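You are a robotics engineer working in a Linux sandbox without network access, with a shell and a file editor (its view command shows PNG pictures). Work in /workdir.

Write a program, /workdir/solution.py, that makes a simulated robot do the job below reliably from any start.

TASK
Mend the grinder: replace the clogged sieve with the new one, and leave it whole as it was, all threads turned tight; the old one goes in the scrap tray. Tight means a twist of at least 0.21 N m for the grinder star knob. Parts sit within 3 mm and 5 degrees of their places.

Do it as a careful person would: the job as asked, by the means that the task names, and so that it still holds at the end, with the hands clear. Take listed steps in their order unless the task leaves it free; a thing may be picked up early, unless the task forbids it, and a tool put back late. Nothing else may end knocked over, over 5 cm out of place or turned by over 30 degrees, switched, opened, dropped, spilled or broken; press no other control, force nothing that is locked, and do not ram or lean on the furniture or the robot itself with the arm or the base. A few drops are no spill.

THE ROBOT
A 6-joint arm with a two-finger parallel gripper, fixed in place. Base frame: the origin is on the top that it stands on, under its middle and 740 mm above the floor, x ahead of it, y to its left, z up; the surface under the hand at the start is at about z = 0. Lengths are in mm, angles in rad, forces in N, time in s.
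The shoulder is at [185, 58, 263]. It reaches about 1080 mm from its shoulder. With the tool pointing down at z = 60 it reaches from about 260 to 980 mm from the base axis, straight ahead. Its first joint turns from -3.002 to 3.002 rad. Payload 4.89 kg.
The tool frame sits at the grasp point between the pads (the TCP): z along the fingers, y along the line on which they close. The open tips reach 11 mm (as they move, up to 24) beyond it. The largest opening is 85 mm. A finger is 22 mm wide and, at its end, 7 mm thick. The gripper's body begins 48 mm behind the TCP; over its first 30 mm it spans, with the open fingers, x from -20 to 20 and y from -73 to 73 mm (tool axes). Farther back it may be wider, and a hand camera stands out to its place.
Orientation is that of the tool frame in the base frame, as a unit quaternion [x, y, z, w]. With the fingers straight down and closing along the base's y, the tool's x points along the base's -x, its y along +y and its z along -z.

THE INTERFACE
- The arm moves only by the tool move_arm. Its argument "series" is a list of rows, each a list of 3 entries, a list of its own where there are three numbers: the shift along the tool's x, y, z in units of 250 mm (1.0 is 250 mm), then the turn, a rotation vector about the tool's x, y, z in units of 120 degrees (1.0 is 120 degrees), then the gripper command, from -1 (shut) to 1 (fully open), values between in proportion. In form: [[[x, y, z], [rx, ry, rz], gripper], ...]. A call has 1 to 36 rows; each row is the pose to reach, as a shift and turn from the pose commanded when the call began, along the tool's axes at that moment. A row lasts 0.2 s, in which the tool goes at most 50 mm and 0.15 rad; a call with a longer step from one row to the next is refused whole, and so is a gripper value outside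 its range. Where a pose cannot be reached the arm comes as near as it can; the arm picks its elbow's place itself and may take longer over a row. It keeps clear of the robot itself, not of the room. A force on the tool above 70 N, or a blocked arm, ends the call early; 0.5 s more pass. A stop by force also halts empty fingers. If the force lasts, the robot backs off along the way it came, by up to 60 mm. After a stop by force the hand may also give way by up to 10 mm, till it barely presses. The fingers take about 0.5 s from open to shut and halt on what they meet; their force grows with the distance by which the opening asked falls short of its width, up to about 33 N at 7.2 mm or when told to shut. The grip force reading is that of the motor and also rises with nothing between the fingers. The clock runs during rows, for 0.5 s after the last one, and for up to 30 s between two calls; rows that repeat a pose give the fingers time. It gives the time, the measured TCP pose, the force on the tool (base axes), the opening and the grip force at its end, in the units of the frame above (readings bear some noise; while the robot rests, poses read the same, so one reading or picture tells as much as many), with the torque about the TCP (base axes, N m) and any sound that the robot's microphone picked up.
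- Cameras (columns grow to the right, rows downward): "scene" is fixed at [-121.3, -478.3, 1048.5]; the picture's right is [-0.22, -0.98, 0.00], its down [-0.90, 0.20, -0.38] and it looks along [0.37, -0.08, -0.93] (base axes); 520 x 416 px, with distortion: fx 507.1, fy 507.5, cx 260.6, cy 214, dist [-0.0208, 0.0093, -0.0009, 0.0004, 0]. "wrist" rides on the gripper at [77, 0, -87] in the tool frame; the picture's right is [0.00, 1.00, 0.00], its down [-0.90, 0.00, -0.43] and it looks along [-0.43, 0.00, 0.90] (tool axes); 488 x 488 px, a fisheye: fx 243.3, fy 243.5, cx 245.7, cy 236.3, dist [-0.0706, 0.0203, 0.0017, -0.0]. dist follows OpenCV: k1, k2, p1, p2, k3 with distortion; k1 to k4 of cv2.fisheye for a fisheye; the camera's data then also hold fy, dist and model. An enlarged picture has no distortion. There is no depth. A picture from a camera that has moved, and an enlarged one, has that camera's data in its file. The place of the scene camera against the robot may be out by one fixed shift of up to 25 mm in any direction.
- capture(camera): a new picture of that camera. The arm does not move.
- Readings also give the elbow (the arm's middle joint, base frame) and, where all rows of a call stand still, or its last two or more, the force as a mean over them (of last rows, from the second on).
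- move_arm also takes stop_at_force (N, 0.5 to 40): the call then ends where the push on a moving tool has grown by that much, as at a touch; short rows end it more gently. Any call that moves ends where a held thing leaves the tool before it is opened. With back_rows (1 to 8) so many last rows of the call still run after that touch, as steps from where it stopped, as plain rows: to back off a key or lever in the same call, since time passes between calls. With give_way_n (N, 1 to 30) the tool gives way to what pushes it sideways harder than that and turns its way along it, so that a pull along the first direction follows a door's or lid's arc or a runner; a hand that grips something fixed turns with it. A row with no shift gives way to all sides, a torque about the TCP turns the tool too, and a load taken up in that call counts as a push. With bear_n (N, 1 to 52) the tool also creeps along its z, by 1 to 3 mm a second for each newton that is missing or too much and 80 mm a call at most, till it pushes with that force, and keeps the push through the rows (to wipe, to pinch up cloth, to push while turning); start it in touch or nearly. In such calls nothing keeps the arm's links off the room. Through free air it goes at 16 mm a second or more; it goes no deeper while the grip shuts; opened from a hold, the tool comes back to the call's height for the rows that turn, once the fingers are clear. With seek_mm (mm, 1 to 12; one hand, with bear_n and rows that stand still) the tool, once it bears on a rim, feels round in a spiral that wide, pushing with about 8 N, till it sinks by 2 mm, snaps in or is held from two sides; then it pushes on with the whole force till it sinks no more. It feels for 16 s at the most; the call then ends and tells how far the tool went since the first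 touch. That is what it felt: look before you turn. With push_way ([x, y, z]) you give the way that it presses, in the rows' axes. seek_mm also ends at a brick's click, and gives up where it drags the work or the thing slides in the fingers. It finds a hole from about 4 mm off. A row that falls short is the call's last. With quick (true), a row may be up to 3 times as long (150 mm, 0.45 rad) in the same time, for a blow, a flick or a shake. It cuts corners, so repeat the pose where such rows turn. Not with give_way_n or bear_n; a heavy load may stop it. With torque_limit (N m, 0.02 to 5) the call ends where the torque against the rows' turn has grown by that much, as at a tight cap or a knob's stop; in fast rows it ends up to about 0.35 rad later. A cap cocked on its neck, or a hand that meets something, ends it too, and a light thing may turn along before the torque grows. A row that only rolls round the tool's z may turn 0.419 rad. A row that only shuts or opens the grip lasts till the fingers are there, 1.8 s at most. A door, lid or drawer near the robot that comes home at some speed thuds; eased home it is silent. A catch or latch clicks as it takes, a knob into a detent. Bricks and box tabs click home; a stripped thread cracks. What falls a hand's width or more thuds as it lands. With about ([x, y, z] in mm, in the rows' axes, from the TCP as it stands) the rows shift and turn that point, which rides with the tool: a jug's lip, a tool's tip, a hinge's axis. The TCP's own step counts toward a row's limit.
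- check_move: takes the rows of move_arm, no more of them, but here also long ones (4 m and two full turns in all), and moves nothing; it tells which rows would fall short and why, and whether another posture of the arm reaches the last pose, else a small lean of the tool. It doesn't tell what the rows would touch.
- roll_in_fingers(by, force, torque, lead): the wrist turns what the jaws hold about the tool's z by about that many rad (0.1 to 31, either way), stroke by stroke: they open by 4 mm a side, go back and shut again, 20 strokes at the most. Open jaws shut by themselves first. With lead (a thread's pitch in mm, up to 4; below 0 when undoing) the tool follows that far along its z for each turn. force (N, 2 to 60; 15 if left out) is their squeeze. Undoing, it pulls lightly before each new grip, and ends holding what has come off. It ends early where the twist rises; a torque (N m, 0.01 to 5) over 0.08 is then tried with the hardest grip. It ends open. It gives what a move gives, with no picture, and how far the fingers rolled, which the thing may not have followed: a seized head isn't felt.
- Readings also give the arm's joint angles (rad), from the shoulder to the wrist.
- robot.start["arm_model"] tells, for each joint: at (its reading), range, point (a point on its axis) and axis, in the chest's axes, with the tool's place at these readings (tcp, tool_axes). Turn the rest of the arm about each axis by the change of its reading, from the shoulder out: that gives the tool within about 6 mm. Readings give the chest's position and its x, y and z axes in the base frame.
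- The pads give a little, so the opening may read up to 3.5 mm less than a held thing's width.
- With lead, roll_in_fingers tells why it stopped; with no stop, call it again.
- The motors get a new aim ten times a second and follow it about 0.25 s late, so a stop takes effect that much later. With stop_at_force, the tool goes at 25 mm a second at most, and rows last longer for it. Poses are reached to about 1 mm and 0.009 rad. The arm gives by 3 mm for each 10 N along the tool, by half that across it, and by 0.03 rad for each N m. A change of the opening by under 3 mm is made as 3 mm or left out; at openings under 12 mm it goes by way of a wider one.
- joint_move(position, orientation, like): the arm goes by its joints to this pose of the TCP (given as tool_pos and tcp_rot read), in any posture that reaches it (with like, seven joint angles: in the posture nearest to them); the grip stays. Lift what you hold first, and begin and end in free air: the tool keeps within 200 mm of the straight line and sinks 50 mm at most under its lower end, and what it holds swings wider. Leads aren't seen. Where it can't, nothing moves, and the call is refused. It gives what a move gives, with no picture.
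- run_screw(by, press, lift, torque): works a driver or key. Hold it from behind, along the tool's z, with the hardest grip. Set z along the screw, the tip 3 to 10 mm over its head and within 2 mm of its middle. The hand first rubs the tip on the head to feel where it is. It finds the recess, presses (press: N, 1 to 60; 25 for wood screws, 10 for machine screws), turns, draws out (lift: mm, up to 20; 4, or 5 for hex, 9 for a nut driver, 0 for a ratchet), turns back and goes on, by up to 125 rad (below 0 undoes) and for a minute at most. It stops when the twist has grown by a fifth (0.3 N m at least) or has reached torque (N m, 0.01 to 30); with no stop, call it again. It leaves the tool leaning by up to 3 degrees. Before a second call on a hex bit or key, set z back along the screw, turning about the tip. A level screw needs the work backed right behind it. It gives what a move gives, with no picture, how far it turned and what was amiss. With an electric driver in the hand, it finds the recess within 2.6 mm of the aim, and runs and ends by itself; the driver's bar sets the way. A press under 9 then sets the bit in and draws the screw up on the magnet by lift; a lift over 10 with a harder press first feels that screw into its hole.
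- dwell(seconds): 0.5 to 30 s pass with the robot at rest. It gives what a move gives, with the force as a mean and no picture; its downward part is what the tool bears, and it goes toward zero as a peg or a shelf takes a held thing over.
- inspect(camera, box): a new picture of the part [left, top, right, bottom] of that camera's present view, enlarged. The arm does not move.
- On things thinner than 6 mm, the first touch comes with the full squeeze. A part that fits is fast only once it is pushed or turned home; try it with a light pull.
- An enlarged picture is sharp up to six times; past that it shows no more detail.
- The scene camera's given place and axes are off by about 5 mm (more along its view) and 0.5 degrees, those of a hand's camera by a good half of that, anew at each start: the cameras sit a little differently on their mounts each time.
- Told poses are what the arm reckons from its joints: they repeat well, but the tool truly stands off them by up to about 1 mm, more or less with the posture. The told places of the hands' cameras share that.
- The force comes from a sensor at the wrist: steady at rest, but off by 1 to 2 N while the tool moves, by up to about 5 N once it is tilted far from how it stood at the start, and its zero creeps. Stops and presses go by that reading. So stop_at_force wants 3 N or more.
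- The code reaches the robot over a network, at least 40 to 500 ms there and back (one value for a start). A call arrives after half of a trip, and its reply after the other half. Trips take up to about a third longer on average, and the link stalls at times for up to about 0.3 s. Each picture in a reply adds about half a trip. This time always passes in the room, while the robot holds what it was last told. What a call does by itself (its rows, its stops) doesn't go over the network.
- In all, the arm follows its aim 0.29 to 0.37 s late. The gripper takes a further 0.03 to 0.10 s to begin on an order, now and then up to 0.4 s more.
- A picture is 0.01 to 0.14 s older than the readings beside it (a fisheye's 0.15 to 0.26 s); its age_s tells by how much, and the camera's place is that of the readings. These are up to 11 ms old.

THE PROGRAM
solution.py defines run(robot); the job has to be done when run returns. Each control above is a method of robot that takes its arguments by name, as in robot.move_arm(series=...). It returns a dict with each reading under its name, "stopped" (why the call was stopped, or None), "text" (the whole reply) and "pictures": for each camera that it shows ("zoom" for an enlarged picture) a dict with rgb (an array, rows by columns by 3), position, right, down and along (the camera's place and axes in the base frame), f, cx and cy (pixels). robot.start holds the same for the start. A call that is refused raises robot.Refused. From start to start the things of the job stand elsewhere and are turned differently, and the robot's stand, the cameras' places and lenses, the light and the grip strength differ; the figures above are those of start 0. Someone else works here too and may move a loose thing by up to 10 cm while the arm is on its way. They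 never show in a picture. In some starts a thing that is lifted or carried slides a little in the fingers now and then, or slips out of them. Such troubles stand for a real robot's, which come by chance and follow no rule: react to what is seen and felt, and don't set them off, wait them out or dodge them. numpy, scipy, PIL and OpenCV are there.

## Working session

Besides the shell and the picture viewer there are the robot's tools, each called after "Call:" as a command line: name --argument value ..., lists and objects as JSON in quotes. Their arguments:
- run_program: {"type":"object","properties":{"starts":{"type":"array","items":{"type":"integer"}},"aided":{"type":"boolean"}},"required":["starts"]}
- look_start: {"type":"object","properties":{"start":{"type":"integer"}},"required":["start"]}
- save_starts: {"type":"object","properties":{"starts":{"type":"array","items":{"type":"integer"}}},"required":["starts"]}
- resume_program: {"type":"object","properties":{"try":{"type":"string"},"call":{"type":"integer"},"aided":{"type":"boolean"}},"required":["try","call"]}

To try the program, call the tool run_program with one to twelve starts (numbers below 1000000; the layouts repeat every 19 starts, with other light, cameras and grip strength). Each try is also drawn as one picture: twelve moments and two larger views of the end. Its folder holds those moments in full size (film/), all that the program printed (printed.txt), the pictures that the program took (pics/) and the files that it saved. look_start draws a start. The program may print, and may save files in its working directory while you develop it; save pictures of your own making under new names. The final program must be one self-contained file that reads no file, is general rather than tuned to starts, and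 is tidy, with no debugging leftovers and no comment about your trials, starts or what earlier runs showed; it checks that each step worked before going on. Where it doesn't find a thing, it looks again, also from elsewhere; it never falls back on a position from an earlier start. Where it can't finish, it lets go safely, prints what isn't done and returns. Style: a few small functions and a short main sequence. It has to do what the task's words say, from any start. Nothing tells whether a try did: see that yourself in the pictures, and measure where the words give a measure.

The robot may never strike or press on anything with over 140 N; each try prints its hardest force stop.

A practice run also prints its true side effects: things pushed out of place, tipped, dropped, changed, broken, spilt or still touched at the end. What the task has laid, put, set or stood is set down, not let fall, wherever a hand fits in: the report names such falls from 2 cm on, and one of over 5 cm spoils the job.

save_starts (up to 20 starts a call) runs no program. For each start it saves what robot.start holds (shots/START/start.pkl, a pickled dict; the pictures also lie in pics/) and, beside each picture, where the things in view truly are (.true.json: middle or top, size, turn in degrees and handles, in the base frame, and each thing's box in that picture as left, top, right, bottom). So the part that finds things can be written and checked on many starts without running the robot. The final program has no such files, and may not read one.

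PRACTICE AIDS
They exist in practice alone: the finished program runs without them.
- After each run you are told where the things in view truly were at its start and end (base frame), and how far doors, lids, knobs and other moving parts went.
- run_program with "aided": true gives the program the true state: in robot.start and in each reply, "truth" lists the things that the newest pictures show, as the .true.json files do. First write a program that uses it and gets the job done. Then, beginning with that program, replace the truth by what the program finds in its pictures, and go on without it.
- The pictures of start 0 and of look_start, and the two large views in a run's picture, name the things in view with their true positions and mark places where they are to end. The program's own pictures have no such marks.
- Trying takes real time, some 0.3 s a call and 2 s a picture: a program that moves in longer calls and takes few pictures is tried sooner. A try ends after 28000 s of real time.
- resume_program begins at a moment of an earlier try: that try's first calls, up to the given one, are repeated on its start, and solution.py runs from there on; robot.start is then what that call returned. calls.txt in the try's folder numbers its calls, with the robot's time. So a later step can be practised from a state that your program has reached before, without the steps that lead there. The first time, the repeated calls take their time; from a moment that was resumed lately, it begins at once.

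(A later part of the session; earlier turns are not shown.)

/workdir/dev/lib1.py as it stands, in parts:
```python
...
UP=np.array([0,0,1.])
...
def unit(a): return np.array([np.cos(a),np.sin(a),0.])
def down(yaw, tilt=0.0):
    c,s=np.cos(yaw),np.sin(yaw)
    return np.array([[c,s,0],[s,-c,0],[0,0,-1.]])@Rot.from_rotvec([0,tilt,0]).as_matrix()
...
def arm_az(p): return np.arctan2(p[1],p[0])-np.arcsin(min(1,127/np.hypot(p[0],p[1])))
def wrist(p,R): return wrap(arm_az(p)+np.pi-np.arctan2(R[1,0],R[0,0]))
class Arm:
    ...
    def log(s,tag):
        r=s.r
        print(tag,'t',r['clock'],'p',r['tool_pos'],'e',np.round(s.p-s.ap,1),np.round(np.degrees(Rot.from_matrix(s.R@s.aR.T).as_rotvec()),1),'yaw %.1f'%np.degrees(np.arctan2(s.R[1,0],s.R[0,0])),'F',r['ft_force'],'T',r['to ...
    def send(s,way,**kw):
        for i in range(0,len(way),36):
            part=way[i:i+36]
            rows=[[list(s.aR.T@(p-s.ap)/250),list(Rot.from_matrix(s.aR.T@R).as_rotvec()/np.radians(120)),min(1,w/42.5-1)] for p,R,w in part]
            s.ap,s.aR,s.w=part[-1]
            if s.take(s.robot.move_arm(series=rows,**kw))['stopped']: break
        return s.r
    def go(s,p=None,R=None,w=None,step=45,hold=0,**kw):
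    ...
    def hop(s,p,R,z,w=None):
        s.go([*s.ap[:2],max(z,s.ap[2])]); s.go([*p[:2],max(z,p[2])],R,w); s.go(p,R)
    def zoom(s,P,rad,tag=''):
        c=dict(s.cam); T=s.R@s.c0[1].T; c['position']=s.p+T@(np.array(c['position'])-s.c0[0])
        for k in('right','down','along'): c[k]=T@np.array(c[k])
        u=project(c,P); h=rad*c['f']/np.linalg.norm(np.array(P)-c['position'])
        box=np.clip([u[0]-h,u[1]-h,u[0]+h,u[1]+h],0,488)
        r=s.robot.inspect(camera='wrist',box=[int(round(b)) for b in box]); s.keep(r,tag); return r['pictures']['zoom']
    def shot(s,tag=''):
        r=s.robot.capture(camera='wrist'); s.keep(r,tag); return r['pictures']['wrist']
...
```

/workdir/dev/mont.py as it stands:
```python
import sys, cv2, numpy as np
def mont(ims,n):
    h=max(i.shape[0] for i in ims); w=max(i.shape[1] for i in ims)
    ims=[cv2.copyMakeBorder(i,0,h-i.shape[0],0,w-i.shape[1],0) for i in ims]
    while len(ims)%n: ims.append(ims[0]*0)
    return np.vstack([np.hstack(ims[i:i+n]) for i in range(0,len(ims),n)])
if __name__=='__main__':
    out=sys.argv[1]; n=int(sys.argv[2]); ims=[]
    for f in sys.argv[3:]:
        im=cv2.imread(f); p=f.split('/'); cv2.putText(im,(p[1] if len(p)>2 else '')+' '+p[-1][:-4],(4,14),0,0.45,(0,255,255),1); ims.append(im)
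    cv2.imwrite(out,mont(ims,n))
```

```bash
cd /workdir; d=$(ls -d runs/* | tail -1); echo $d; cat $d/printed.txt | cut -c1-160| head -50; tail -1 $d/calls.txt; python3 dev/mont.py dev/a.png 4 $(ls $d/pics/*zoom.png | tail -n 20)
```

```text
runs/010_start2
throat t 508.8 p [610.0, 152.8, 147.0] e [ 0.  -0.2  0. ] [0.3 0.1 0. ] yaw -150.0 F [0.8, 0.4, 0.8] T 0.01 w 21.6  
lift t 509.7 p [610.1, 152.8, 185.1] e [ 0.1 -0.2  0.1] [0.3 0.1 0. ] yaw -150.0 F [1.0, -0.7, -0.3] T -0.02 w 21.6  
set t 516.2 p [748.9, -7.3, 37.2] e [0. 0. 0.] [0. 0. 0.] yaw -150.0 F [0.8, 0.0, 1.1] T 0.03 w 21.6 stopped in row 1: the force on the tool changed by as much 
old t 535.1 p [611.1, 153.2, 118.5] e [ 1.1  0.2 -0.5] [-0.   0.1 -0.1] yaw -150.1 F [0.6, -0.3, 0.4] T -0.01 w 57.2  
lift t 536.5 p [611.2, 153.2, 169.8] e [ 1.2  0.2 -0.2] [-0.   0.1 -0.1] yaw -150.1 F [0.6, -0.5, -1.4] T -0.01 w 57.2  
set t 545.1 p [870.6, 147.9, 40.7] e [0. 0. 0.] [0. 0. 0.] yaw -90.3 F [0.6, 0.0, 0.7] T 0.01 w 57.2 stopped in row 1: the force on the tool changed by as much 
new t 571.1 p [481.1, 86.8, 36.5] e [ 0.1 -1.2 -0.5] [ 0.2 -0.2  0. ] yaw 180.0 F [1.0, 0.1, 0.7] T 0.0 w 57.2  
insert t 578.6 p [610.5, 152.0, 118.3] e [0. 0. 0.] [0. 0. 0.] yaw -149.9 F [0.2, -0.1, 0.9] T 0.02 w 57.2 stopped in row 1: the force on the tool changed by as
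insert t 594.9 p [609.8, 153.0, 147.0] e [0. 0. 0.] [0. 0. 0.] yaw -149.9 F [1.2, -0.5, 1.2] T 0.02 w 21.6 stopped in row 1: the force on the tool changed by as
insert t 614.0 p [611.0, 153.5, 172.3] e [0. 0. 0.] [0. 0. 0.] yaw -149.9 F [0.9, 0.0, -1.9] T 0.03 w 55.5 stopped in row 1: the force on the tool changed by as
[{'name': 'new sieve', 'centre': [610.0, 153.0, 99.0], 'size': [58.0, 57.0, 34.0], 'yaw': -127.0, 'tilt': 0, 'foot_top_z': [82.0, 116.0]}, {'name': 'feed throat
235 616.8 s capture
```

View /workdir/dev/a.png

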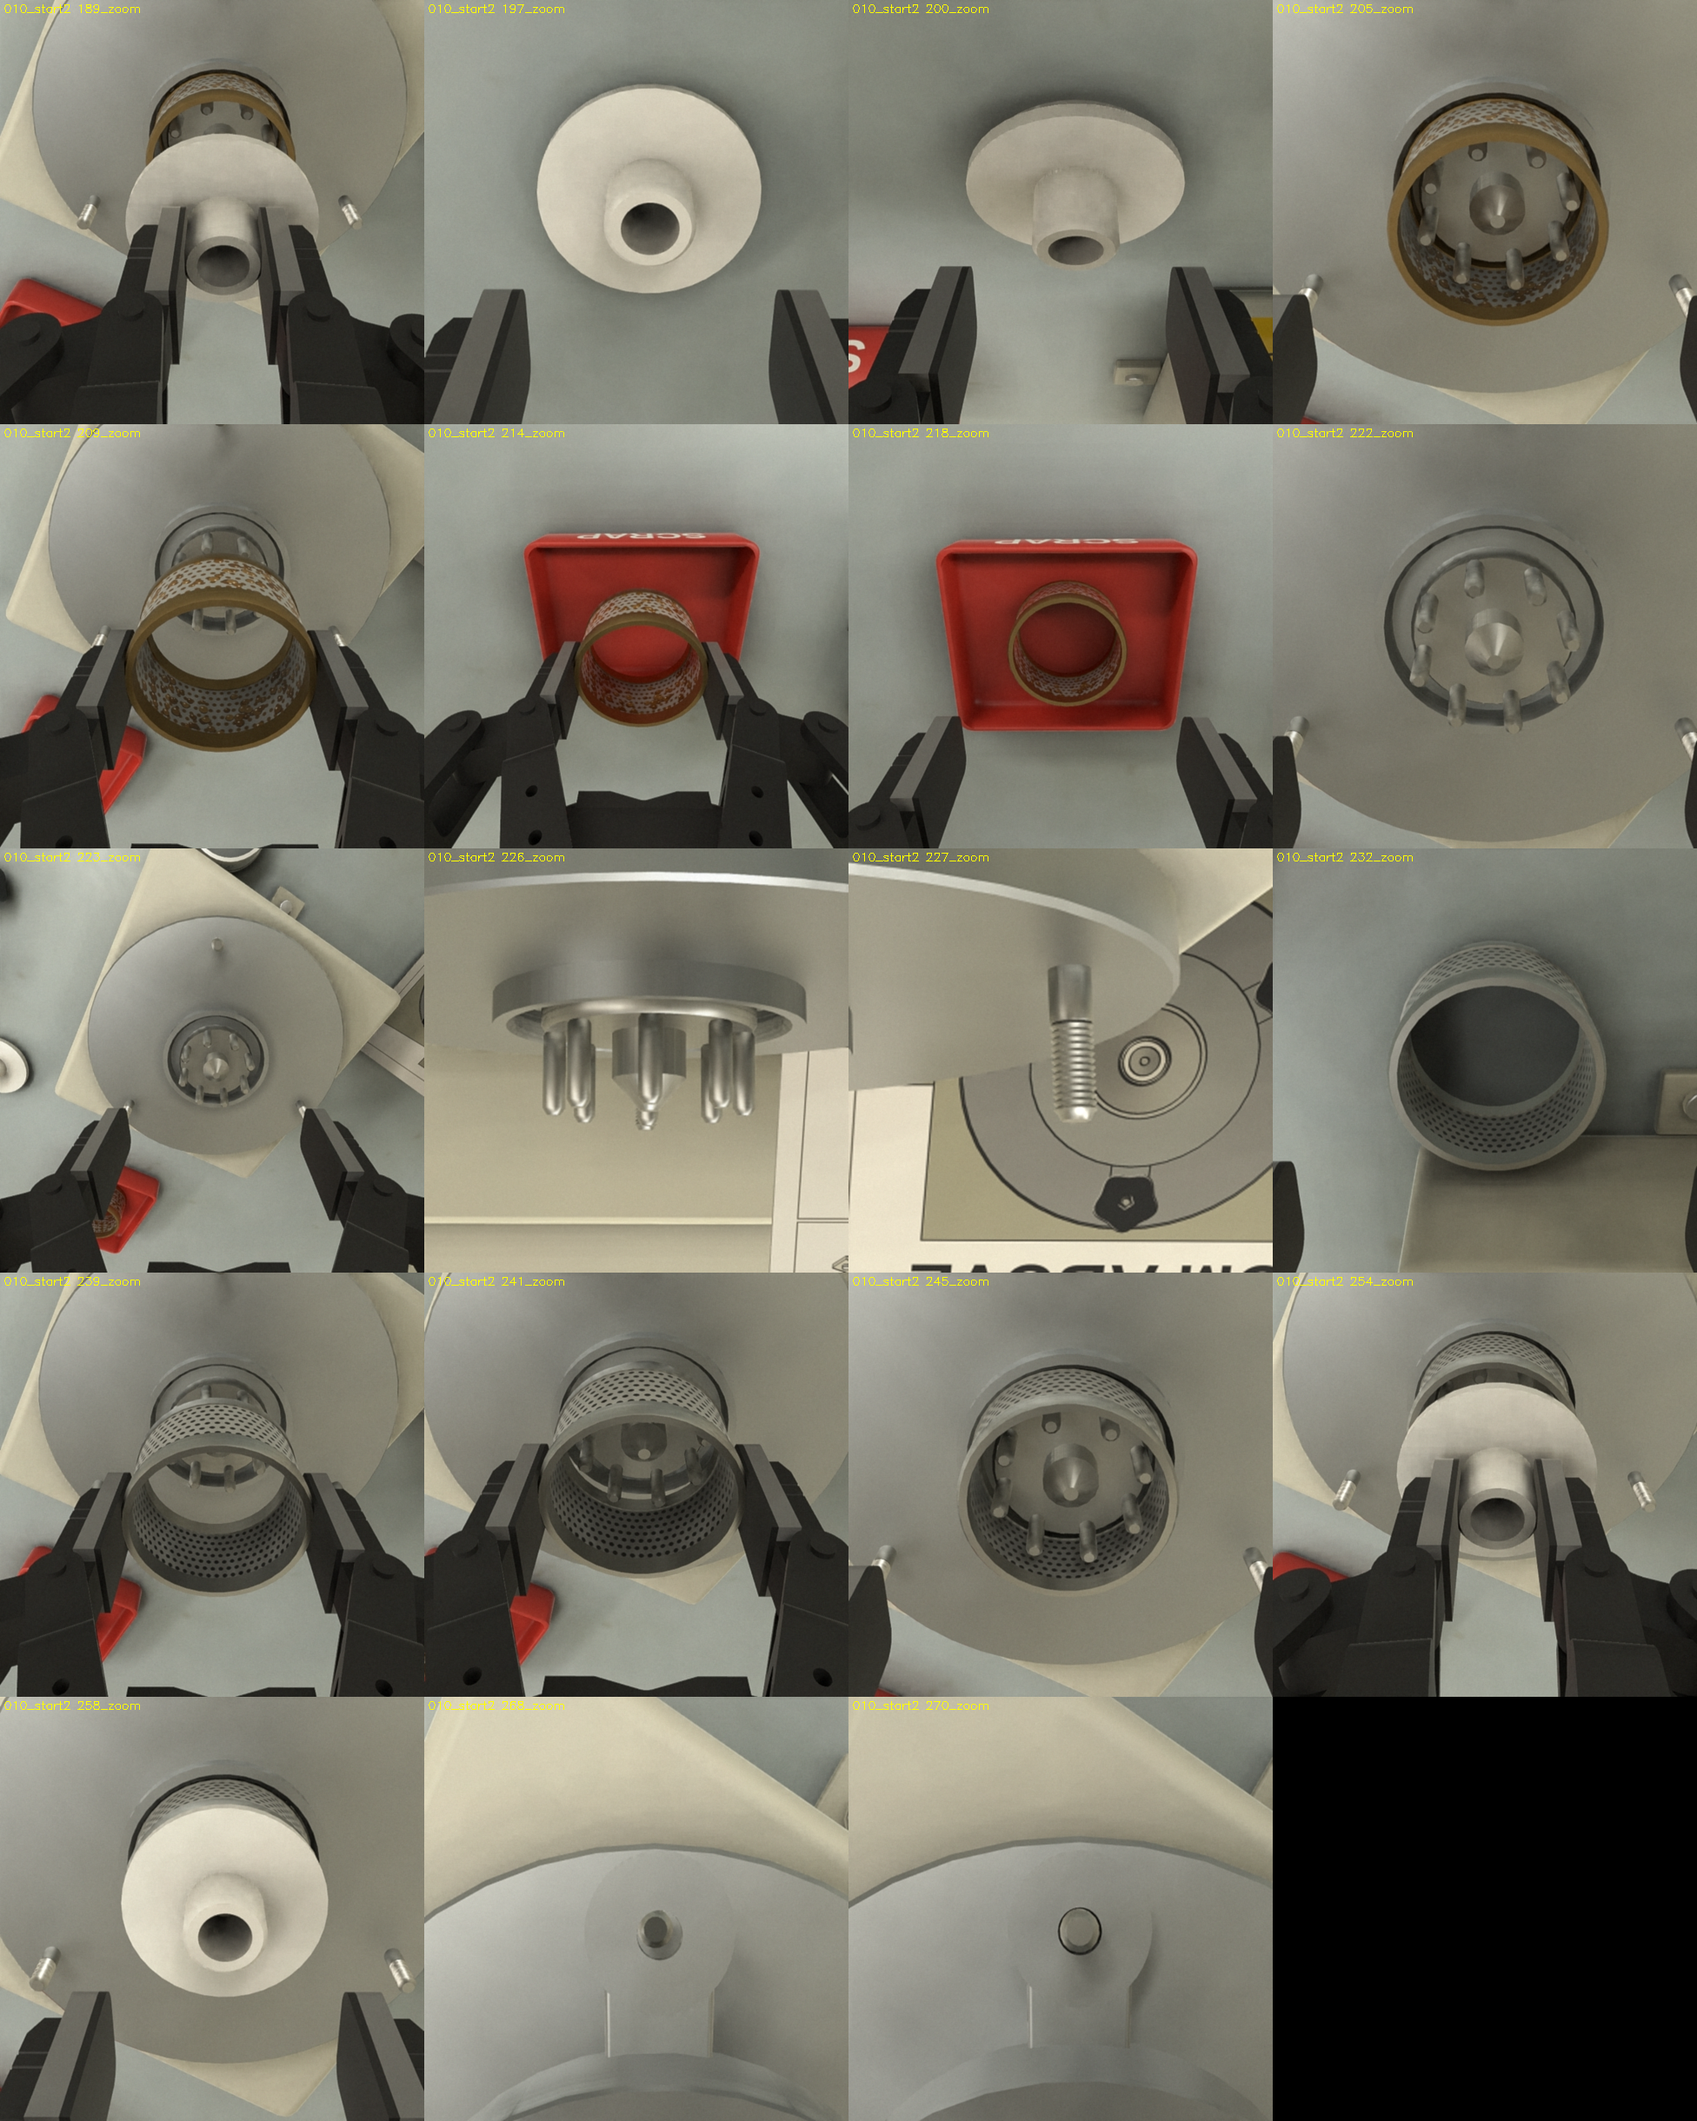

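```bash
cd /workdir; cat > dev/t3.py <<'E'
def strokes(a,k,y0,y1,n,dz=0):
    way=[]
    for i in range(n):
        q=k+UP*dz*i; m=(y0+y1)/2
        way+=[(q,down(y0),0),(q,down(m),0),(q,down(y1),0),(q,down(y1),0),(q,down(y1),37),(q,down(m),37),(q,down(y0),37)]
        if len(way)>29 or i==n-1: a.send(way); way=[]
def kn(robot,k): return [(t['centre'],t['yaw'],t['tilt']) for t in robot.capture(camera='wrist')['truth'] if 'knob' in t['name'] and np.hypot(*(np.array(t['centre'])-k)[:2])<30]
def run(robot):
    a=Arm(robot)
    c=np.array([610,153.,0]); pk=c+[-80,-200,0]
    y0=np.radians(210); k=c+70*unit(y0); h=np.radians(23)
    a.hop(pk+[0,0,60],down(np.radians(240)),230,w=45); a.go(pk+[0,0,30],stop_at_force=6); a.go(w=0); a.log('grip')
    a.hop(k+[0,0,145],down(y0+h),230); a.zoom(k+[0,0,110],40,'held')
    a.go(k+[0,0,120],stop_at_force=4); a.log('insert'); print(kn(robot,k))
    k=np.array([*k[:2],0])
    q=a.ap.copy()
    a.go(q-[0,0,1]); a.log('press'); a.go(R=down(y0-h)); a.log('turn'); print(kn(robot,k)); a.go(w=37); a.go(k+[0,0,124],down(y0+h))
    for i in range(8):
        strokes(a,k+[0,0,124],y0+h,y0-h,5); a.log('5 strokes'); print(kn(robot,k))
    for i in range(25):
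        a.go(w=0)
        a.send([(k+[0,0,124],down(y),0) for y in np.linspace(y0+h,y0-h,12)[1:]],torque_limit=0.12); a.log('slow')
        if a.r['stopped']: break
        a.go(w=37); a.go(R=down(y0+h)); print(kn(robot,k))
    print(a.r['text']); print(kn(robot,k))
    a.go(w=37); a.go(k+[0,0,124],down(y0+h)); a.go(w=0); a.log('regrip')
    for y in np.linspace(y0+h,y0-h,24)[1:]:
        a.go(R=down(y),hold=2); a.log('creep'); print(kn(robot,k))
    print(a.r['text'])
E
cat dev/lib1.py dev/t3.py > solution.py
```

```text
(no output)
```

Call:
resume_program --try "010_start2" --call 235 --aided true

```text
start 2: the program ran to its end; ended at 836 s after 120 calls; force stops 0; side effects: gm knob2 is still touched; picture: runs/011_start2/film.png
truly, at the start (base frame, mm): new sieve middle [481.0, 88.0, 17.0], turned -158.0 degrees; feed throat middle [610.0, 153.0, 124.0], turned 0.0 degrees; grinder cover middle [610.0, 168.0, 128.0], turned 0.0 degrees; grinder star knob middle [610.0, 223.0, 101.0], turned 0.0 degrees; grinder star knob middle [549.0, 118.0, 101.0], turned 0.0 degrees; grinder star knob middle [671.0, 118.0, 101.0], turned 0.0 degrees; scrap tray top [870.0, 148.0, 4.0], turned 0.0 degrees; leaflet middle [353.0, 369.0, 133.0], turned -1.0 degrees
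truly, at the end (base frame, mm): feed throat middle [610.0, 153.0, 124.0], turned 0.0 degrees; grinder cover middle [610.0, 168.0, 128.0], turned 0.0 degrees; grinder star knob middle [600.0, -46.0, 11.0], turned -163.0 degrees; grinder star knob middle [549.0, 118.0, 100.0], turned 16.0 degrees; grinder star knob middle [670.0, -48.0, 11.0], turned -41.0 degrees; clogged sieve middle [870.0, 147.0, 21.0], turned 60.0 degrees; scrap tray top [871.0, 148.0, 4.0], turned 0.0 degrees; leaflet middle [353.0, 369.0, 133.0], turned -1.0 degrees; scrap tray middle [871.0, 148.0, 14.0], turned 0.0 degrees
.27 w 30.0  
[([549.0, 118.0, 100.0], 38.0, 0)]
creep t 815.8 p [549.5, 118.2, 124.5] e [0.1 0.2 0.5] [-0.2 -0.1  0.6] yaw -148.4 F [0.9, -1.5, 0.8] T 0.18 w 30.0  
[([549.0, 118.0, 100.0], 36.0, 0)]
creep t 817.5 p [549.5, 118.2, 124.5] e [0.1 0.2 0.5] [-0.2 -0.1  0.8] yaw -150.2 F [0.6, -1.4, 0.7] T 0.32 w 30.0  
[([549.0, 118.0, 100.0], 34.0, 0)]
creep t 819.1 p [549.5, 118.2, 124.4] e [0.1 0.2 0.4] [-0.2 -0.1  1. ] yaw -152.0 F [0.5, -1.6, -0.2] T 0.19 w 30.0  
[([549.0, 118.0, 100.0], 32.0, 0)]
creep t 820.7 p [549.5, 118.2, 124.3] e [0.1 0.2 0.3] [-0.2  0.1  0.8] yaw -154.2 F [1.3, 0.6, -0.4] T 0.38 w 30.0  
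[([549.0, 118.0, 100.0], 30.0, 0)]
creep t 822.4 p [549.5, 118.2, 124.2] e [0.1 0.2 0.2] [-0.2  0.1  0.9] yaw -156.1 F [0.2, 0.5, 0.3] T 0.33 w 30.0  
[([549.0, 118.0, 100.0], 28.0, 0)]
creep t 824.0 p [549.4, 118.1, 124.1] e [0.  0.1 0.1] [-0.2  0.1  0.8] yaw -158.2 F [0.3, -0.8, 0.1] T 0.36 w 30.0  
[([549.0, 118.0, 100.0], 26.0, 0)]
creep t 825.6 p [549.8, 117.8, 123.8] e [ 0.4 -0.2 -0.2] [-0.2  0.1  1. ] yaw -160.0 F [0.4, -0.4, 0.0] T 0.41 w 30.0  
[([549.0, 118.0, 100.0], 24.0, 0)]
creep t 827.3 p [549.8, 117.8, 123.7] e [ 0.4 -0.2 -0.3] [-0.1  0.1  0.9] yaw -162.1 F [1.8, 0.9, -0.3] T 0.36 w 30.0  
[([549.0, 118.0, 100.0], 22.0, 0)]
creep t 828.9 p [549.8, 117.8, 123.6] e [ 0.4 -0.2 -0.4] [-0.1  0.1  0.7] yaw -164.3 F [0.6, -1.9, 1.5] T 0.32 w 30.0  
[([549.0, 118.0, 100.0], 20.0, 0)]
creep t 830.5 p [549.8, 117.8, 123.6] e [ 0.4 -0.2 -0.4] [-0.1  0.1  1.1] yaw -165.9 F [1.2, -0.2, 0.5] T 0.46 w 30.0  
[([549.0, 118.0, 100.0], 19.0, 0)]
creep t 832.1 p [549.8, 117.8, 123.7] e [ 0.4 -0.2 -0.3] [-0.1  0.1  1. ] yaw -168.0 F [0.4, -1.1, 0.4] T 0.4 w 30.0  
[([549.0, 118.0, 100.0], 18.0, 0)]
creep t 833.8 p [549.8, 117.8, 123.6] e [ 0.4 -0.2 -0.4] [-0.1  0.1  1.1] yaw -169.9 F [0.6, -2.1, 0.1] T 0.3 w 30.4  
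[([549.0, 118.0, 100.0], 17.0, 0)]
creep t 835.4 p [549.7, 117.8, 123.6] e [ 0.3 -0.2 -0.4] [-0.   0.1  0.9] yaw -172.1 F [0.8, -1.5, -0.1] T 0.4 w 30.4  
[([549.0, 118.0, 100.0], 16.0, 0)]
clock: 835.4
tool_pos: [549.7, 117.8, 123.6]
tcp_rot: [-0.069, 0.998, 0.0, -0.001]
ft_force: [0.8, -1.5, -0.1]
mean force: [0.83, -0.83, -0.07]
torque: [-0.13, 0.25, 0.4]
gripper_width: 30.4
grasp_force: 34.9
joint angles: [-0.033, 0.321, 0.0, 2.122, 2.442, 1.571, -0.171]
elbow: [194.1, 2.9, 666.1]
joints allow a turn about the tool's z of: [3.142, -2.793]
chest position: [0.1, 0.0, 263.0]
chest axes: [[1.0, 0.0, 0.0], [0.0, 1.0, 0.0], [0.0, 0.0, 1.0]]
```

```bash
cd /workdir; d=$(ls -d runs/* | tail -1); echo $d; cat $d/printed.txt | cut -c1-190 | grep -v chest; tail -1 $d/calls.txt
```

```text
runs/011_start2
grip t 624.7 p [528.4, -46.9, 30.8] e [-1.6  0.1  0.8] [-0.2  0.1 -0.5] yaw -120.5 F [0.2, -0.2, 0.8] T 0.02 w 30.4  
insert t 631.6 p [548.9, 117.2, 126.0] e [0. 0. 0.] [0. 0. 0.] yaw -127.4 F [0.4, 0.7, 1.1] T 0.03 w 30.0 stopped in row 1: the force on the tool changed by as much as was asked; the command
[([549.0, 118.0, 107.0], 56.0, 0)]
press t 632.8 p [548.9, 117.3, 126.0] e [0.  0.1 1. ] [-0.2 -0.1  0. ] yaw -127.4 F [-0.5, -2.7, 3.4] T 0.03 w 30.0  
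turn t 634.8 p [548.7, 117.9, 125.9] e [-0.2  0.7  0.9] [-0.4  0.2  0.2] yaw -172.8 F [-0.1, -3.0, 3.0] T 0.03 w 30.0  
[([549.0, 118.0, 106.0], 10.0, 0)]
5 strokes t 649.6 p [549.4, 119.3, 123.8] e [ 0.   1.3 -0.2] [ 0.1 -0.2  0.3] yaw -126.7 F [1.3, -0.2, 0.4] T 0.0 w 37.2  
[([549.0, 118.0, 106.0], 144.0, 0)]
5 strokes t 661.7 p [549.4, 119.2, 123.5] e [ 0.   1.2 -0.5] [ 0.3 -0.   0.1] yaw -126.9 F [0.9, -0.6, 0.1] T 0.01 w 36.9  
[([549.0, 118.0, 105.0], -80.0, 0)]
5 strokes t 673.3 p [549.3, 119.3, 124.3] e [-0.1  1.3  0.3] [ 0.1 -0.2  0.1] yaw -126.9 F [0.8, -0.5, 0.5] T -0.02 w 36.9  
[([549.0, 118.0, 105.0], 59.0, 0)]
5 strokes t 685.0 p [549.5, 118.6, 124.1] e [0.1 0.6 0.1] [ 0.1 -0.1  0.2] yaw -126.8 F [0.2, -0.5, -0.1] T 0.01 w 37.2  
[([549.0, 118.0, 104.0], -166.0, 0)]
5 strokes t 696.8 p [549.4, 119.2, 124.4] e [0.  1.2 0.4] [0.4 0.1 0.2] yaw -126.8 F [0.6, 0.2, 0.6] T -0.02 w 36.9  
[([549.0, 118.0, 103.0], -28.0, 0)]
5 strokes t 708.0 p [549.4, 119.3, 124.4] e [0.  1.3 0.4] [ 0.3 -0.   0.2] yaw -126.8 F [0.6, -0.3, 0.2] T 0.0 w 36.9  
[([549.0, 118.0, 103.0], 117.0, 0)]
5 strokes t 719.7 p [549.5, 118.9, 124.2] e [0.1 0.9 0.2] [ 0.3 -0.   0.2] yaw -126.8 F [0.3, -0.2, -0.4] T -0.01 w 37.2  
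[([549.0, 118.0, 102.0], -108.0, 0)]
5 strokes t 731.3 p [549.3, 119.3, 124.5] e [-0.1  1.3  0.5] [0.1 0.2 0.2] yaw -126.8 F [0.1, 0.4, -0.4] T 0.0 w 36.9  
[([549.0, 118.0, 101.0], 32.0, 0)]
slow t 735.7 p [550.5, 117.9, 124.5] e [ 1.1 -0.1  0.5] [ 0.4 -0.2  0.3] yaw -172.7 F [4.4, -3.8, 0.3] T 0.02 w 30.8  
[([549.0, 118.0, 101.0], -14.0, 0)]
slow t 745.4 p [550.2, 118.0, 124.5] e [0.8 0.  0.5] [-0.1 -0.2  0.5] yaw -172.5 F [3.9, -4.7, 0.3] T 0.02 w 30.0  
[([549.0, 118.0, 101.0], -62.0, 0)]
slow t 754.6 p [550.4, 117.9, 124.6] e [ 1.  -0.1  0.6] [ 0.1 -0.1 -0. ] yaw -173.0 F [4.5, -4.4, -0.1] T 0.04 w 30.4  
[([549.0, 118.0, 101.0], -107.0, 0)]
slow t 762.7 p [550.2, 117.9, 124.5] e [ 0.8 -0.1  0.5] [ 0.5 -0.2  0.1] yaw -172.9 F [4.7, -4.2, -0.2] T 0.03 w 30.8  
[([549.0, 118.0, 101.0], -153.0, 0)]
slow t 771.2 p [550.1, 117.7, 124.4] e [ 0.7 -0.3  0.4] [ 0.4 -0.2  0.2] yaw -172.8 F [4.4, -3.6, 0.1] T 0.03 w 30.4  
[([549.0, 118.0, 101.0], 161.0, 0)]
slow t 779.3 p [550.1, 117.8, 124.7] e [ 0.7 -0.2  0.7] [ 0.2 -0.2  0.1] yaw -172.9 F [4.9, -5.5, 0.7] T 0.03 w 29.6  
[([549.0, 118.0, 101.0], 115.0, 0)]
slow t 787.7 p [550.0, 117.7, 124.6] e [ 0.6 -0.3  0.6] [ 0.4 -0.2  0.1] yaw -172.9 F [3.7, -3.4, 0.0] T 0.05 w 30.8  
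[([549.0, 118.0, 101.0], 69.0, 0)]
slow t 794.3 p [550.1, 118.4, 124.6] e [0. 0. 0.] [0. 0. 0.] yaw -137.5 F [1.3, -0.7, 0.7] T -0.1 w 30.8 stopped in row 4: the torque grew by the amount asked; the commanded pose is now the 
clock: 794.3
tool_pos: [550.1, 118.4, 124.6]
tcp_rot: [-0.362, 0.932, -0.001, 0.001]
ft_force: [1.3, -0.7, 0.7]
torque: [-0.01, 0.12, -0.1]
gripper_width: 30.8
grasp_force: 35.3
joint angles: [-0.031, 0.319, 0.0, 2.124, 2.445, 1.573, -0.773]
elbow: [193.0, 3.0, 666.9]
joints allow a turn about the tool's z of: [3.84, -2.269]
stopped in row 4: the torque grew by the amount asked; the commanded pose is now the measured one
[([549.0, 118.0, 101.0], 58.0, 0)]
regrip t 798.1 p [549.4, 118.3, 124.8] e [0.  0.3 0.8] [-0.2 -0.2  0.2] yaw -126.8 F [2.8, -2.4, 0.9] T 0.03 w 30.0  
creep t 799.5 p [549.5, 118.3, 124.8] e [0.1 0.3 0.8] [-0.2 -0.2  0.4] yaw -128.6 F [1.4, -0.9, 2.1] T 0.04 w 30.0  
[([549.0, 118.0, 101.0], 56.0, 0)]
creep t 801.2 p [549.5, 118.2, 124.8] e [0.1 0.2 0.8] [ 0.  -0.1  0.5] yaw -130.5 F [1.3, -1.1, 3.1] T 0.08 w 30.0  
[([549.0, 118.0, 101.0], 54.0, 0)]
creep t 802.8 p [549.5, 118.2, 124.8] e [0.1 0.2 0.8] [-0.1 -0.2  0.5] yaw -132.5 F [0.4, -1.5, 3.5] T 0.08 w 30.0  
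[([549.0, 118.0, 101.0], 52.0, 0)]
creep t 804.4 p [549.5, 118.2, 124.8] e [0.1 0.2 0.8] [ 0.  -0.1  0.5] yaw -134.5 F [0.7, -1.6, 3.5] T 0.11 w 30.0  
[([549.0, 118.0, 101.0], 50.0, 0)]
creep t 806.1 p [549.5, 118.2, 124.8] e [0.1 0.2 0.8] [ 0.  -0.1  0.7] yaw -136.3 F [0.8, -1.2, 3.2] T 0.11 w 30.0  
[([549.0, 118.0, 100.0], 48.0, 0)]
creep t 807.7 p [549.5, 118.2, 124.8] e [0.1 0.2 0.8] [-0.1 -0.1  0.6] yaw -138.4 F [0.6, -1.0, 3.6] T 0.14 w 30.0  
[([549.0, 118.0, 100.0], 46.0, 0)]
creep t 809.3 p [549.5, 118.2, 124.8] e [0.1 0.2 0.8] [-0.1 -0.1  0.6] yaw -140.4 F [-0.3, -0.3, 3.9] T 0.23 w 30.0  
[([549.0, 118.0, 100.0], 44.0, 0)]
creep t 811.0 p [549.5, 118.2, 124.8] e [0.1 0.2 0.8] [-0.1 -0.   0.7] yaw -142.3 F [0.5, -0.1, 1.1] T 0.25 w 30.0  
[([549.0, 118.0, 100.0], 42.0, 0)]
creep t 812.6 p [549.5, 118.2, 124.7] e [0.1 0.2 0.7] [-0.1 -0.   0.7] yaw -144.3 F [0.5, 0.9, 0.0] T 0.15 w 30.0  
[([549.0, 118.0, 100.0], 40.0, 0)]
creep t 814.2 p [549.5, 118.2, 124.6] e [0.1 0.2 0.6] [-0.2 -0.1  0.8] yaw -146.2 F [0.7, -0.5, 1.5] T 0.27 w 30.0  
[([549.0, 118.0, 100.0], 38.0, 0)]
creep t 815.8 p [549.5, 118.2, 124.5] e [0.1 0.2 0.5] [-0.2 -0.1  0.6] yaw -148.4 F [0.9, -1.5, 0.8] T 0.18 w 30.0  
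[([549.0, 118.0, 100.0], 36.0, 0)]
creep t 817.5 p [549.5, 118.2, 124.5] e [0.1 0.2 0.5] [-0.2 -0.1  0.8] yaw -150.2 F [0.6, -1.4, 0.7] T 0.32 w 30.0  
[([549.0, 118.0, 100.0], 34.0, 0)]
creep t 819.1 p [549.5, 118.2, 124.4] e [0.1 0.2 0.4] [-0.2 -0.1  1. ] yaw -152.0 F [0.5, -1.6, -0.2] T 0.19 w 30.0  
[([549.0, 118.0, 100.0], 32.0, 0)]
creep t 820.7 p [549.5, 118.2, 124.3] e [0.1 0.2 0.3] [-0.2  0.1  0.8] yaw -154.2 F [1.3, 0.6, -0.4] T 0.38 w 30.0  
[([549.0, 118.0, 100.0], 30.0, 0)]
creep t 822.4 p [549.5, 118.2, 124.2] e [0.1 0.2 0.2] [-0.2  0.1  0.9] yaw -156.1 F [0.2, 0.5, 0.3] T 0.33 w 30.0  
[([549.0, 118.0, 100.0], 28.0, 0)]
creep t 824.0 p [549.4, 118.1, 124.1] e [0.  0.1 0.1] [-0.2  0.1  0.8] yaw -158.2 F [0.3, -0.8, 0.1] T 0.36 w 30.0  
[([549.0, 118.0, 100.0], 26.0, 0)]
creep t 825.6 p [549.8, 117.8, 123.8] e [ 0.4 -0.2 -0.2] [-0.2  0.1  1. ] yaw -160.0 F [0.4, -0.4, 0.0] T 0.41 w 30.0  
[([549.0, 118.0, 100.0], 24.0, 0)]
creep t 827.3 p [549.8, 117.8, 123.7] e [ 0.4 -0.2 -0.3] [-0.1  0.1  0.9] yaw -162.1 F [1.8, 0.9, -0.3] T 0.36 w 30.0  
[([549.0, 118.0, 100.0], 22.0, 0)]
creep t 828.9 p [549.8, 117.8, 123.6] e [ 0.4 -0.2 -0.4] [-0.1  0.1  0.7] yaw -164.3 F [0.6, -1.9, 1.5] T 0.32 w 30.0  
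[([549.0, 118.0, 100.0], 20.0, 0)]
creep t 830.5 p [549.8, 117.8, 123.6] e [ 0.4 -0.2 -0.4] [-0.1  0.1  1.1] yaw -165.9 F [1.2, -0.2, 0.5] T 0.46 w 30.0  
[([549.0, 118.0, 100.0], 19.0, 0)]
creep t 832.1 p [549.8, 117.8, 123.7] e [ 0.4 -0.2 -0.3] [-0.1  0.1  1. ] yaw -168.0 F [0.4, -1.1, 0.4] T 0.4 w 30.0  
[([549.0, 118.0, 100.0], 18.0, 0)]
creep t 833.8 p [549.8, 117.8, 123.6] e [ 0.4 -0.2 -0.4] [-0.1  0.1  1.1] yaw -169.9 F [0.6, -2.1, 0.1] T 0.3 w 30.4  
[([549.0, 118.0, 100.0], 17.0, 0)]
creep t 835.4 p [549.7, 117.8, 123.6] e [ 0.3 -0.2 -0.4] [-0.   0.1  0.9] yaw -172.1 F [0.8, -1.5, -0.1] T 0.4 w 30.4  
[([549.0, 118.0, 100.0], 16.0, 0)]
clock: 835.4
tool_pos: [549.7, 117.8, 123.6]
tcp_rot: [-0.069, 0.998, 0.0, -0.001]
ft_force: [0.8, -1.5, -0.1]
mean force: [0.83, -0.83, -0.07]
torque: [-0.13, 0.25, 0.4]
gripper_width: 30.4
grasp_force: 34.9
joint angles: [-0.033, 0.321, 0.0, 2.122, 2.442, 1.571, -0.171]
elbow: [194.1, 2.9, 666.1]
joints allow a turn about the tool's z of: [3.142, -2.793]
355 835.6 s capture
```

```bash
cd /workdir; cat > dev/t4.py <<'E'
def kn(robot,k): return [(t['centre'],t['yaw'],t['tilt']) for t in robot.capture(camera='wrist')['truth'] if 'knob' in t['name'] and np.hypot(*(np.array(t['centre'])-k)[:2])<30]
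def run(robot):
    a=Arm(robot)
    c=np.array([610,153.,0]); pk=c+[-80,-200,0]
    y0=np.radians(210); k=c+70*unit(y0); h=np.radians(23)
    print([robot.dwell(seconds=0.5)['torque'][2] for i in range(8)])
    print([robot.move_arm(series=[[[0,0,0],[0,0,0],-1]])['torque'][2] for i in range(8)])
    for j in range(4):
        a.go(w=37); a.go(k+[0,0,124],down(y0+h-j*0.1)); a.go(w=0); a.log('regrip')
        for y in np.linspace(y0+h-j*0.1,y0-h,7)[1:]:
            a.go(R=down(y)); print(round(np.degrees(y)),a.r['gripper_width'],[a.r['torque'][2]]+[robot.dwell(seconds=0.5)['torque'][2] for i in range(3)],kn(robot,k),[l for l in a.r['text'].split('\n') if 'sound' in l or 'hear' in l])
    a.go(w=37); a.go(k+[0,0,160])
    p=k+[0,0,160]
    for ax in (1,0):
      out=[]
      for d in list(np.arange(0,2.5,0.3))+list(np.arange(2.1,-2.5,-0.3)):
        q=p.copy(); q[ax]+=d; a.go(q); out.append((round(float(d),1),round(float(a.p[ax]-p[ax]),1)))
      print(out)
E
cat dev/lib1.py dev/t4.py > solution.py
```

```text
(no output)
```

Call:
resume_program --try "011_start2" --call 355 --aided true

```text
start 2: the program ran to its end; ended at 1037 s after 201 calls; force stops 0; side effects: none; picture: runs/012_start2/film.png
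truly, at the start (base frame, mm): new sieve middle [481.0, 88.0, 17.0], turned -158.0 degrees; feed throat middle [610.0, 153.0, 124.0], turned 0.0 degrees; grinder cover middle [610.0, 168.0, 128.0], turned 0.0 degrees; grinder star knob middle [610.0, 223.0, 101.0], turned 0.0 degrees; grinder star knob middle [549.0, 118.0, 101.0], turned 0.0 degrees; grinder star knob middle [671.0, 118.0, 101.0], turned 0.0 degrees; scrap tray top [870.0, 148.0, 4.0], turned 0.0 degrees; leaflet middle [353.0, 369.0, 133.0], turned -1.0 degrees
truly, at the end (base frame, mm): feed throat middle [610.0, 153.0, 124.0], turned 0.0 degrees; grinder cover middle [610.0, 168.0, 128.0], turned 0.0 degrees; grinder star knob middle [600.0, -46.0, 11.0], turned -163.0 degrees; grinder star knob middle [549.0, 118.0, 100.0], turned 8.0 degrees; grinder star knob middle [670.0, -48.0, 11.0], turned -41.0 degrees; clogged sieve middle [870.0, 147.0, 21.0], turned 60.0 degrees; scrap tray top [871.0, 148.0, 4.0], turned 0.0 degrees; leaflet middle [353.0, 369.0, 133.0], turned -1.0 degrees; scrap tray middle [871.0, 148.0, 14.0], turned 0.0 degrees
[0.28, 0.09, -0.2, 0.06] [([549.0, 118.0, 100.0], 10.0, 0)] []
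195 30.0 [0.08, -0.32, -0.1, -0.14] [([549.0, 118.0, 100.0], 11.0, 0)] []
187 30.0 [0.66, 0.22, 0.18, 0.41] [([549.0, 118.0, 100.0], 10.0, 0)] []
regrip t 890.7 p [549.8, 118.0, 124.7] e [0.4 0.  0.7] [ 0.   0.  -0.6] yaw -133.3 F [-1.0, 0.1, 2.6] T 0.1 w 29.6  
221 30.0 [0.68, 0.37, 0.13, 0.35] [([549.0, 118.0, 100.0], 9.0, 0)] []
214 30.8 [0.52, 0.16, 0.1, 0.33] [([549.0, 118.0, 100.0], 9.0, 0)] []
207 30.8 [0.38, 0.05, 0.24, -0.01] [([549.0, 118.0, 100.0], 9.0, 0)] []
200 30.8 [0.27, 0.13, 0.01, -0.23] [([549.0, 118.0, 100.0], 9.0, 0)] []
194 30.0 [0.09, -0.01, -0.25, -0.33] [([549.0, 118.0, 100.0], 9.0, 0)] []
187 29.6 [0.53, 0.18, 0.2, 0.31] [([549.0, 118.0, 100.0], 9.0, 0)] []
regrip t 923.0 p [549.5, 117.8, 124.2] e [ 0.1 -0.2  0.2] [ 0.1 -0.1 -0.3] yaw -138.8 F [0.7, -0.3, -0.1] T -0.04 w 30.0  
216 30.4 [0.54, 0.27, 0.19, 0.01] [([549.0, 118.0, 100.0], 8.0, 0)] []
210 30.8 [0.4, 0.32, 0.14, -0.05] [([549.0, 118.0, 100.0], 8.0, 0)] []
204 30.8 [0.38, -0.01, 0.09, -0.19] [([549.0, 118.0, 100.0], 8.0, 0)] []
199 30.8 [0.29, 0.02, 0.08, 0.01] [([549.0, 118.0, 100.0], 8.0, 0)] []
193 30.0 [0.08, -0.09, -0.16, -0.35] [([549.0, 118.0, 100.0], 8.0, 0)] []
187 29.6 [0.48, 0.17, 0.35, 0.04] [([549.0, 118.0, 100.0], 8.0, 0)] []
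regrip t 956.1 p [549.6, 117.8, 125.1] e [ 0.2 -0.2  1.1] [ 0.2 -0.2 -0.3] yaw -144.5 F [1.5, -0.8, 0.4] T -0.09 w 30.4  
211 30.8 [0.44, 0.14, 0.33, 0.25] [([549.0, 118.0, 100.0], 7.0, 0)] []
206 30.8 [0.37, 0.12, -0.07, 0.02] [([549.0, 118.0, 100.0], 7.0, 0)] []
201 30.8 [0.32, 0.13, 0.1, -0.18] [([549.0, 118.0, 100.0], 7.0, 0)] []
197 30.4 [0.22, -0.09, -0.24, 0.05] [([549.0, 118.0, 100.0], 7.0, 0)] []
192 30.0 [0.05, -0.17, -0.21, -0.21] [([549.0, 118.0, 100.0], 8.0, 0)] []
187 29.6 [0.42, 0.05, 0.24, -0.05] [([549.0, 118.0, 100.0], 8.0, 0)] []
[(0.0, -0.3), (0.3, 1.0), (0.6, 1.0), (0.9, 1.0), (1.2, 1.0), (1.5, 1.9), (1.8, 1.9), (2.1, 1.9), (2.4, 3.0), (2.1, 3.0), (1.8, 1.7), (1.5, 1.7), (1.2, 1.7), (0.9, 0.8), (0.6, 0.8), (0.3, 0.8), (-0.0, 0.0), (-0.3, 0.2), (-0.6, 0.2), (-0.9, -0.8), (-1.2, -0.8), (-1.5, -0.8), (-1.8, -1.8), (-2.1, -1.8), (-2.4, -1.8)]
[(0.0, -0.2), (0.3, 0.9), (0.6, 0.9), (0.9, 0.9), (1.2, 1.7), (1.5, 1.7), (1.8, 1.7), (2.1, 1.7), (2.4, 2.7), (2.1, 2.7), (1.8, 1.5), (1.5, 1.6), (1.2, 1.6), (0.9, 0.7), (0.6, 0.7), (0.3, 0.7), (-0.0, 0.7), (-0.3, -0.3), (-0.6, -0.3), (-0.9, -0.3), (-1.2, -1.2), (-1.5, -1.2), (-1.8, -1.2), (-2.1, -1.2), (-2.4, -2.4)]
```

```bash
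cd /workdir; d=$(ls -d runs/* | tail -1); echo $d; cat $d/printed.txt | head -22; tail -1 $d/calls.txt
```

```text
runs/012_start2
[0.24, 0.02, 0.21, 0.27, 0.05, 0.05, 0.2, 0.3]
[0.01, 0.23, 0.23, 0.1, 0.25, 0.04, 0.22, 0.17]
regrip t 857.5 p [549.5, 117.8, 124.8] e [ 0.1 -0.2  0.8] [-0.1 -0.1 -0.7] yaw -127.7 F [1.0, -1.1, 0.0] T -0.06 w 29.6  
225 30.0 [0.59, 0.33, 0.38, 0.15] [([549.0, 118.0, 100.0], 12.0, 0)] []
218 30.4 [0.54, 0.16, 0.23, 0.07] [([549.0, 118.0, 100.0], 11.0, 0)] []
210 30.8 [0.43, 0.2, 0.04, 0.12] [([549.0, 118.0, 100.0], 10.0, 0)] []
202 30.8 [0.28, 0.09, -0.2, 0.06] [([549.0, 118.0, 100.0], 10.0, 0)] []
195 30.0 [0.08, -0.32, -0.1, -0.14] [([549.0, 118.0, 100.0], 11.0, 0)] []
187 30.0 [0.66, 0.22, 0.18, 0.41] [([549.0, 118.0, 100.0], 10.0, 0)] []
regrip t 890.7 p [549.8, 118.0, 124.7] e [0.4 0.  0.7] [ 0.   0.  -0.6] yaw -133.3 F [-1.0, 0.1, 2.6] T 0.1 w 29.6  
221 30.0 [0.68, 0.37, 0.13, 0.35] [([549.0, 118.0, 100.0], 9.0, 0)] []
214 30.8 [0.52, 0.16, 0.1, 0.33] [([549.0, 118.0, 100.0], 9.0, 0)] []
207 30.8 [0.38, 0.05, 0.24, -0.01] [([549.0, 118.0, 100.0], 9.0, 0)] []
200 30.8 [0.27, 0.13, 0.01, -0.23] [([549.0, 118.0, 100.0], 9.0, 0)] []
194 30.0 [0.09, -0.01, -0.25, -0.33] [([549.0, 118.0, 100.0], 9.0, 0)] []
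187 29.6 [0.53, 0.18, 0.2, 0.31] [([549.0, 118.0, 100.0], 9.0, 0)] []
regrip t 923.0 p [549.5, 117.8, 124.2] e [ 0.1 -0.2  0.2] [ 0.1 -0.1 -0.3] yaw -138.8 F [0.7, -0.3, -0.1] T -0.04 w 30.0  
216 30.4 [0.54, 0.27, 0.19, 0.01] [([549.0, 118.0, 100.0], 8.0, 0)] []
210 30.8 [0.4, 0.32, 0.14, -0.05] [([549.0, 118.0, 100.0], 8.0, 0)] []
204 30.8 [0.38, -0.01, 0.09, -0.19] [([549.0, 118.0, 100.0], 8.0, 0)] []
199 30.8 [0.29, 0.02, 0.08, 0.01] [([549.0, 118.0, 100.0], 8.0, 0)] []
193 30.0 [0.08, -0.09, -0.16, -0.35] [([549.0, 118.0, 100.0], 8.0, 0)] []
556 1037.0 s move_arm
```

```bash
cd /workdir; cat > dev/t5.py <<'E'
def th(r,name):
    return next((t for t in r['truth'] if t['name']==name),None)
def sieve(a):
    r=a.robot.capture(camera='wrist'); t=th(r,'new sieve')
    return t
def run(robot):
    a=Arm(robot)
    t=th(robot.start,'grinder cover'); gy=np.radians(t['yaw']); c=np.array([*t['centre'][:2],0])-15*unit(gy+np.pi/2)
    s0=th(robot.start,'new sieve')['centre']
    a.go([*a.ap[:2],max(a.ap[2],330)])
    front=gy-np.pi/2
    a.go(c+[0,0,330],down(arm_az(c)+np.pi)); a.shot('top'); a.zoom(c+[0,0,100],170,'top')
    for y in (210,90,330):
        y=gy+np.radians(y)
        a.go(c+[0,0,230],down(y)); a.zoom(c+[0,0,110],100,'whole')
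        k=c+70*unit(y)
        a.go(k+[0,0,230]); a.go(k+[0,0,150]); a.zoom(k+[0,0,111],40,'knob'); a.go(k+[0,0,230])
    a.go(c+[0,0,300],down(front)); a.shot('front')
    t=th(robot.capture(camera='scene'),'new sieve') or sieve(a)
    print('sieve',s0,t['centre'])
    for rep in range(3):
        s=np.array([*t['centre'][:2],0]); d=s-c; yaw=np.arctan2(d[1],d[0])
        if np.cos(yaw-front)<-0.5: yaw=gy
        if abs(wrist(s,down(yaw)))>2.9: yaw+=0.4
        a.hop(s+[0,0,200],down(yaw),260,w=75); a.shot('sieve'); a.go(s+[0,0,110]); a.zoom(s+[0,0,20],55,'sieve')
        t=sieve(a); print('over',t['centre'])
        if np.hypot(*(t['centre']-s)[:2])>3: continue
        a.go(s+[0,0,37],stop_at_force=6); a.go(w=0); print('grip',a.r['gripper_width'],a.r['stopped'])
        pk=c+200*unit(front)+(rep-1)*80*unit(gy)
        for q in (s+[0,0,70],s+[0,0,260],pk+[0,0,260],pk+[0,0,60]):
            a.go(q); t=sieve(a); print('  ',a.r['clock'],a.r['gripper_width'],a.r['stopped'],t and (np.round(t['centre']-a.p),t['tilt'],t['centre'][2]))
            if a.r['gripper_width']<20: a.shot('lost'); break
        if a.r['gripper_width']>20: a.go(pk+[0,0,25],stop_at_force=4)
        a.go(w=75); a.go([*a.ap[:2],200]); t=sieve(a); print('put',t and (t['centre'],t['tilt']))
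        if t is None or t['tilt']>5: break
E
cat dev/lib1.py dev/t5.py > solution.py
```

```text
(no output)
```

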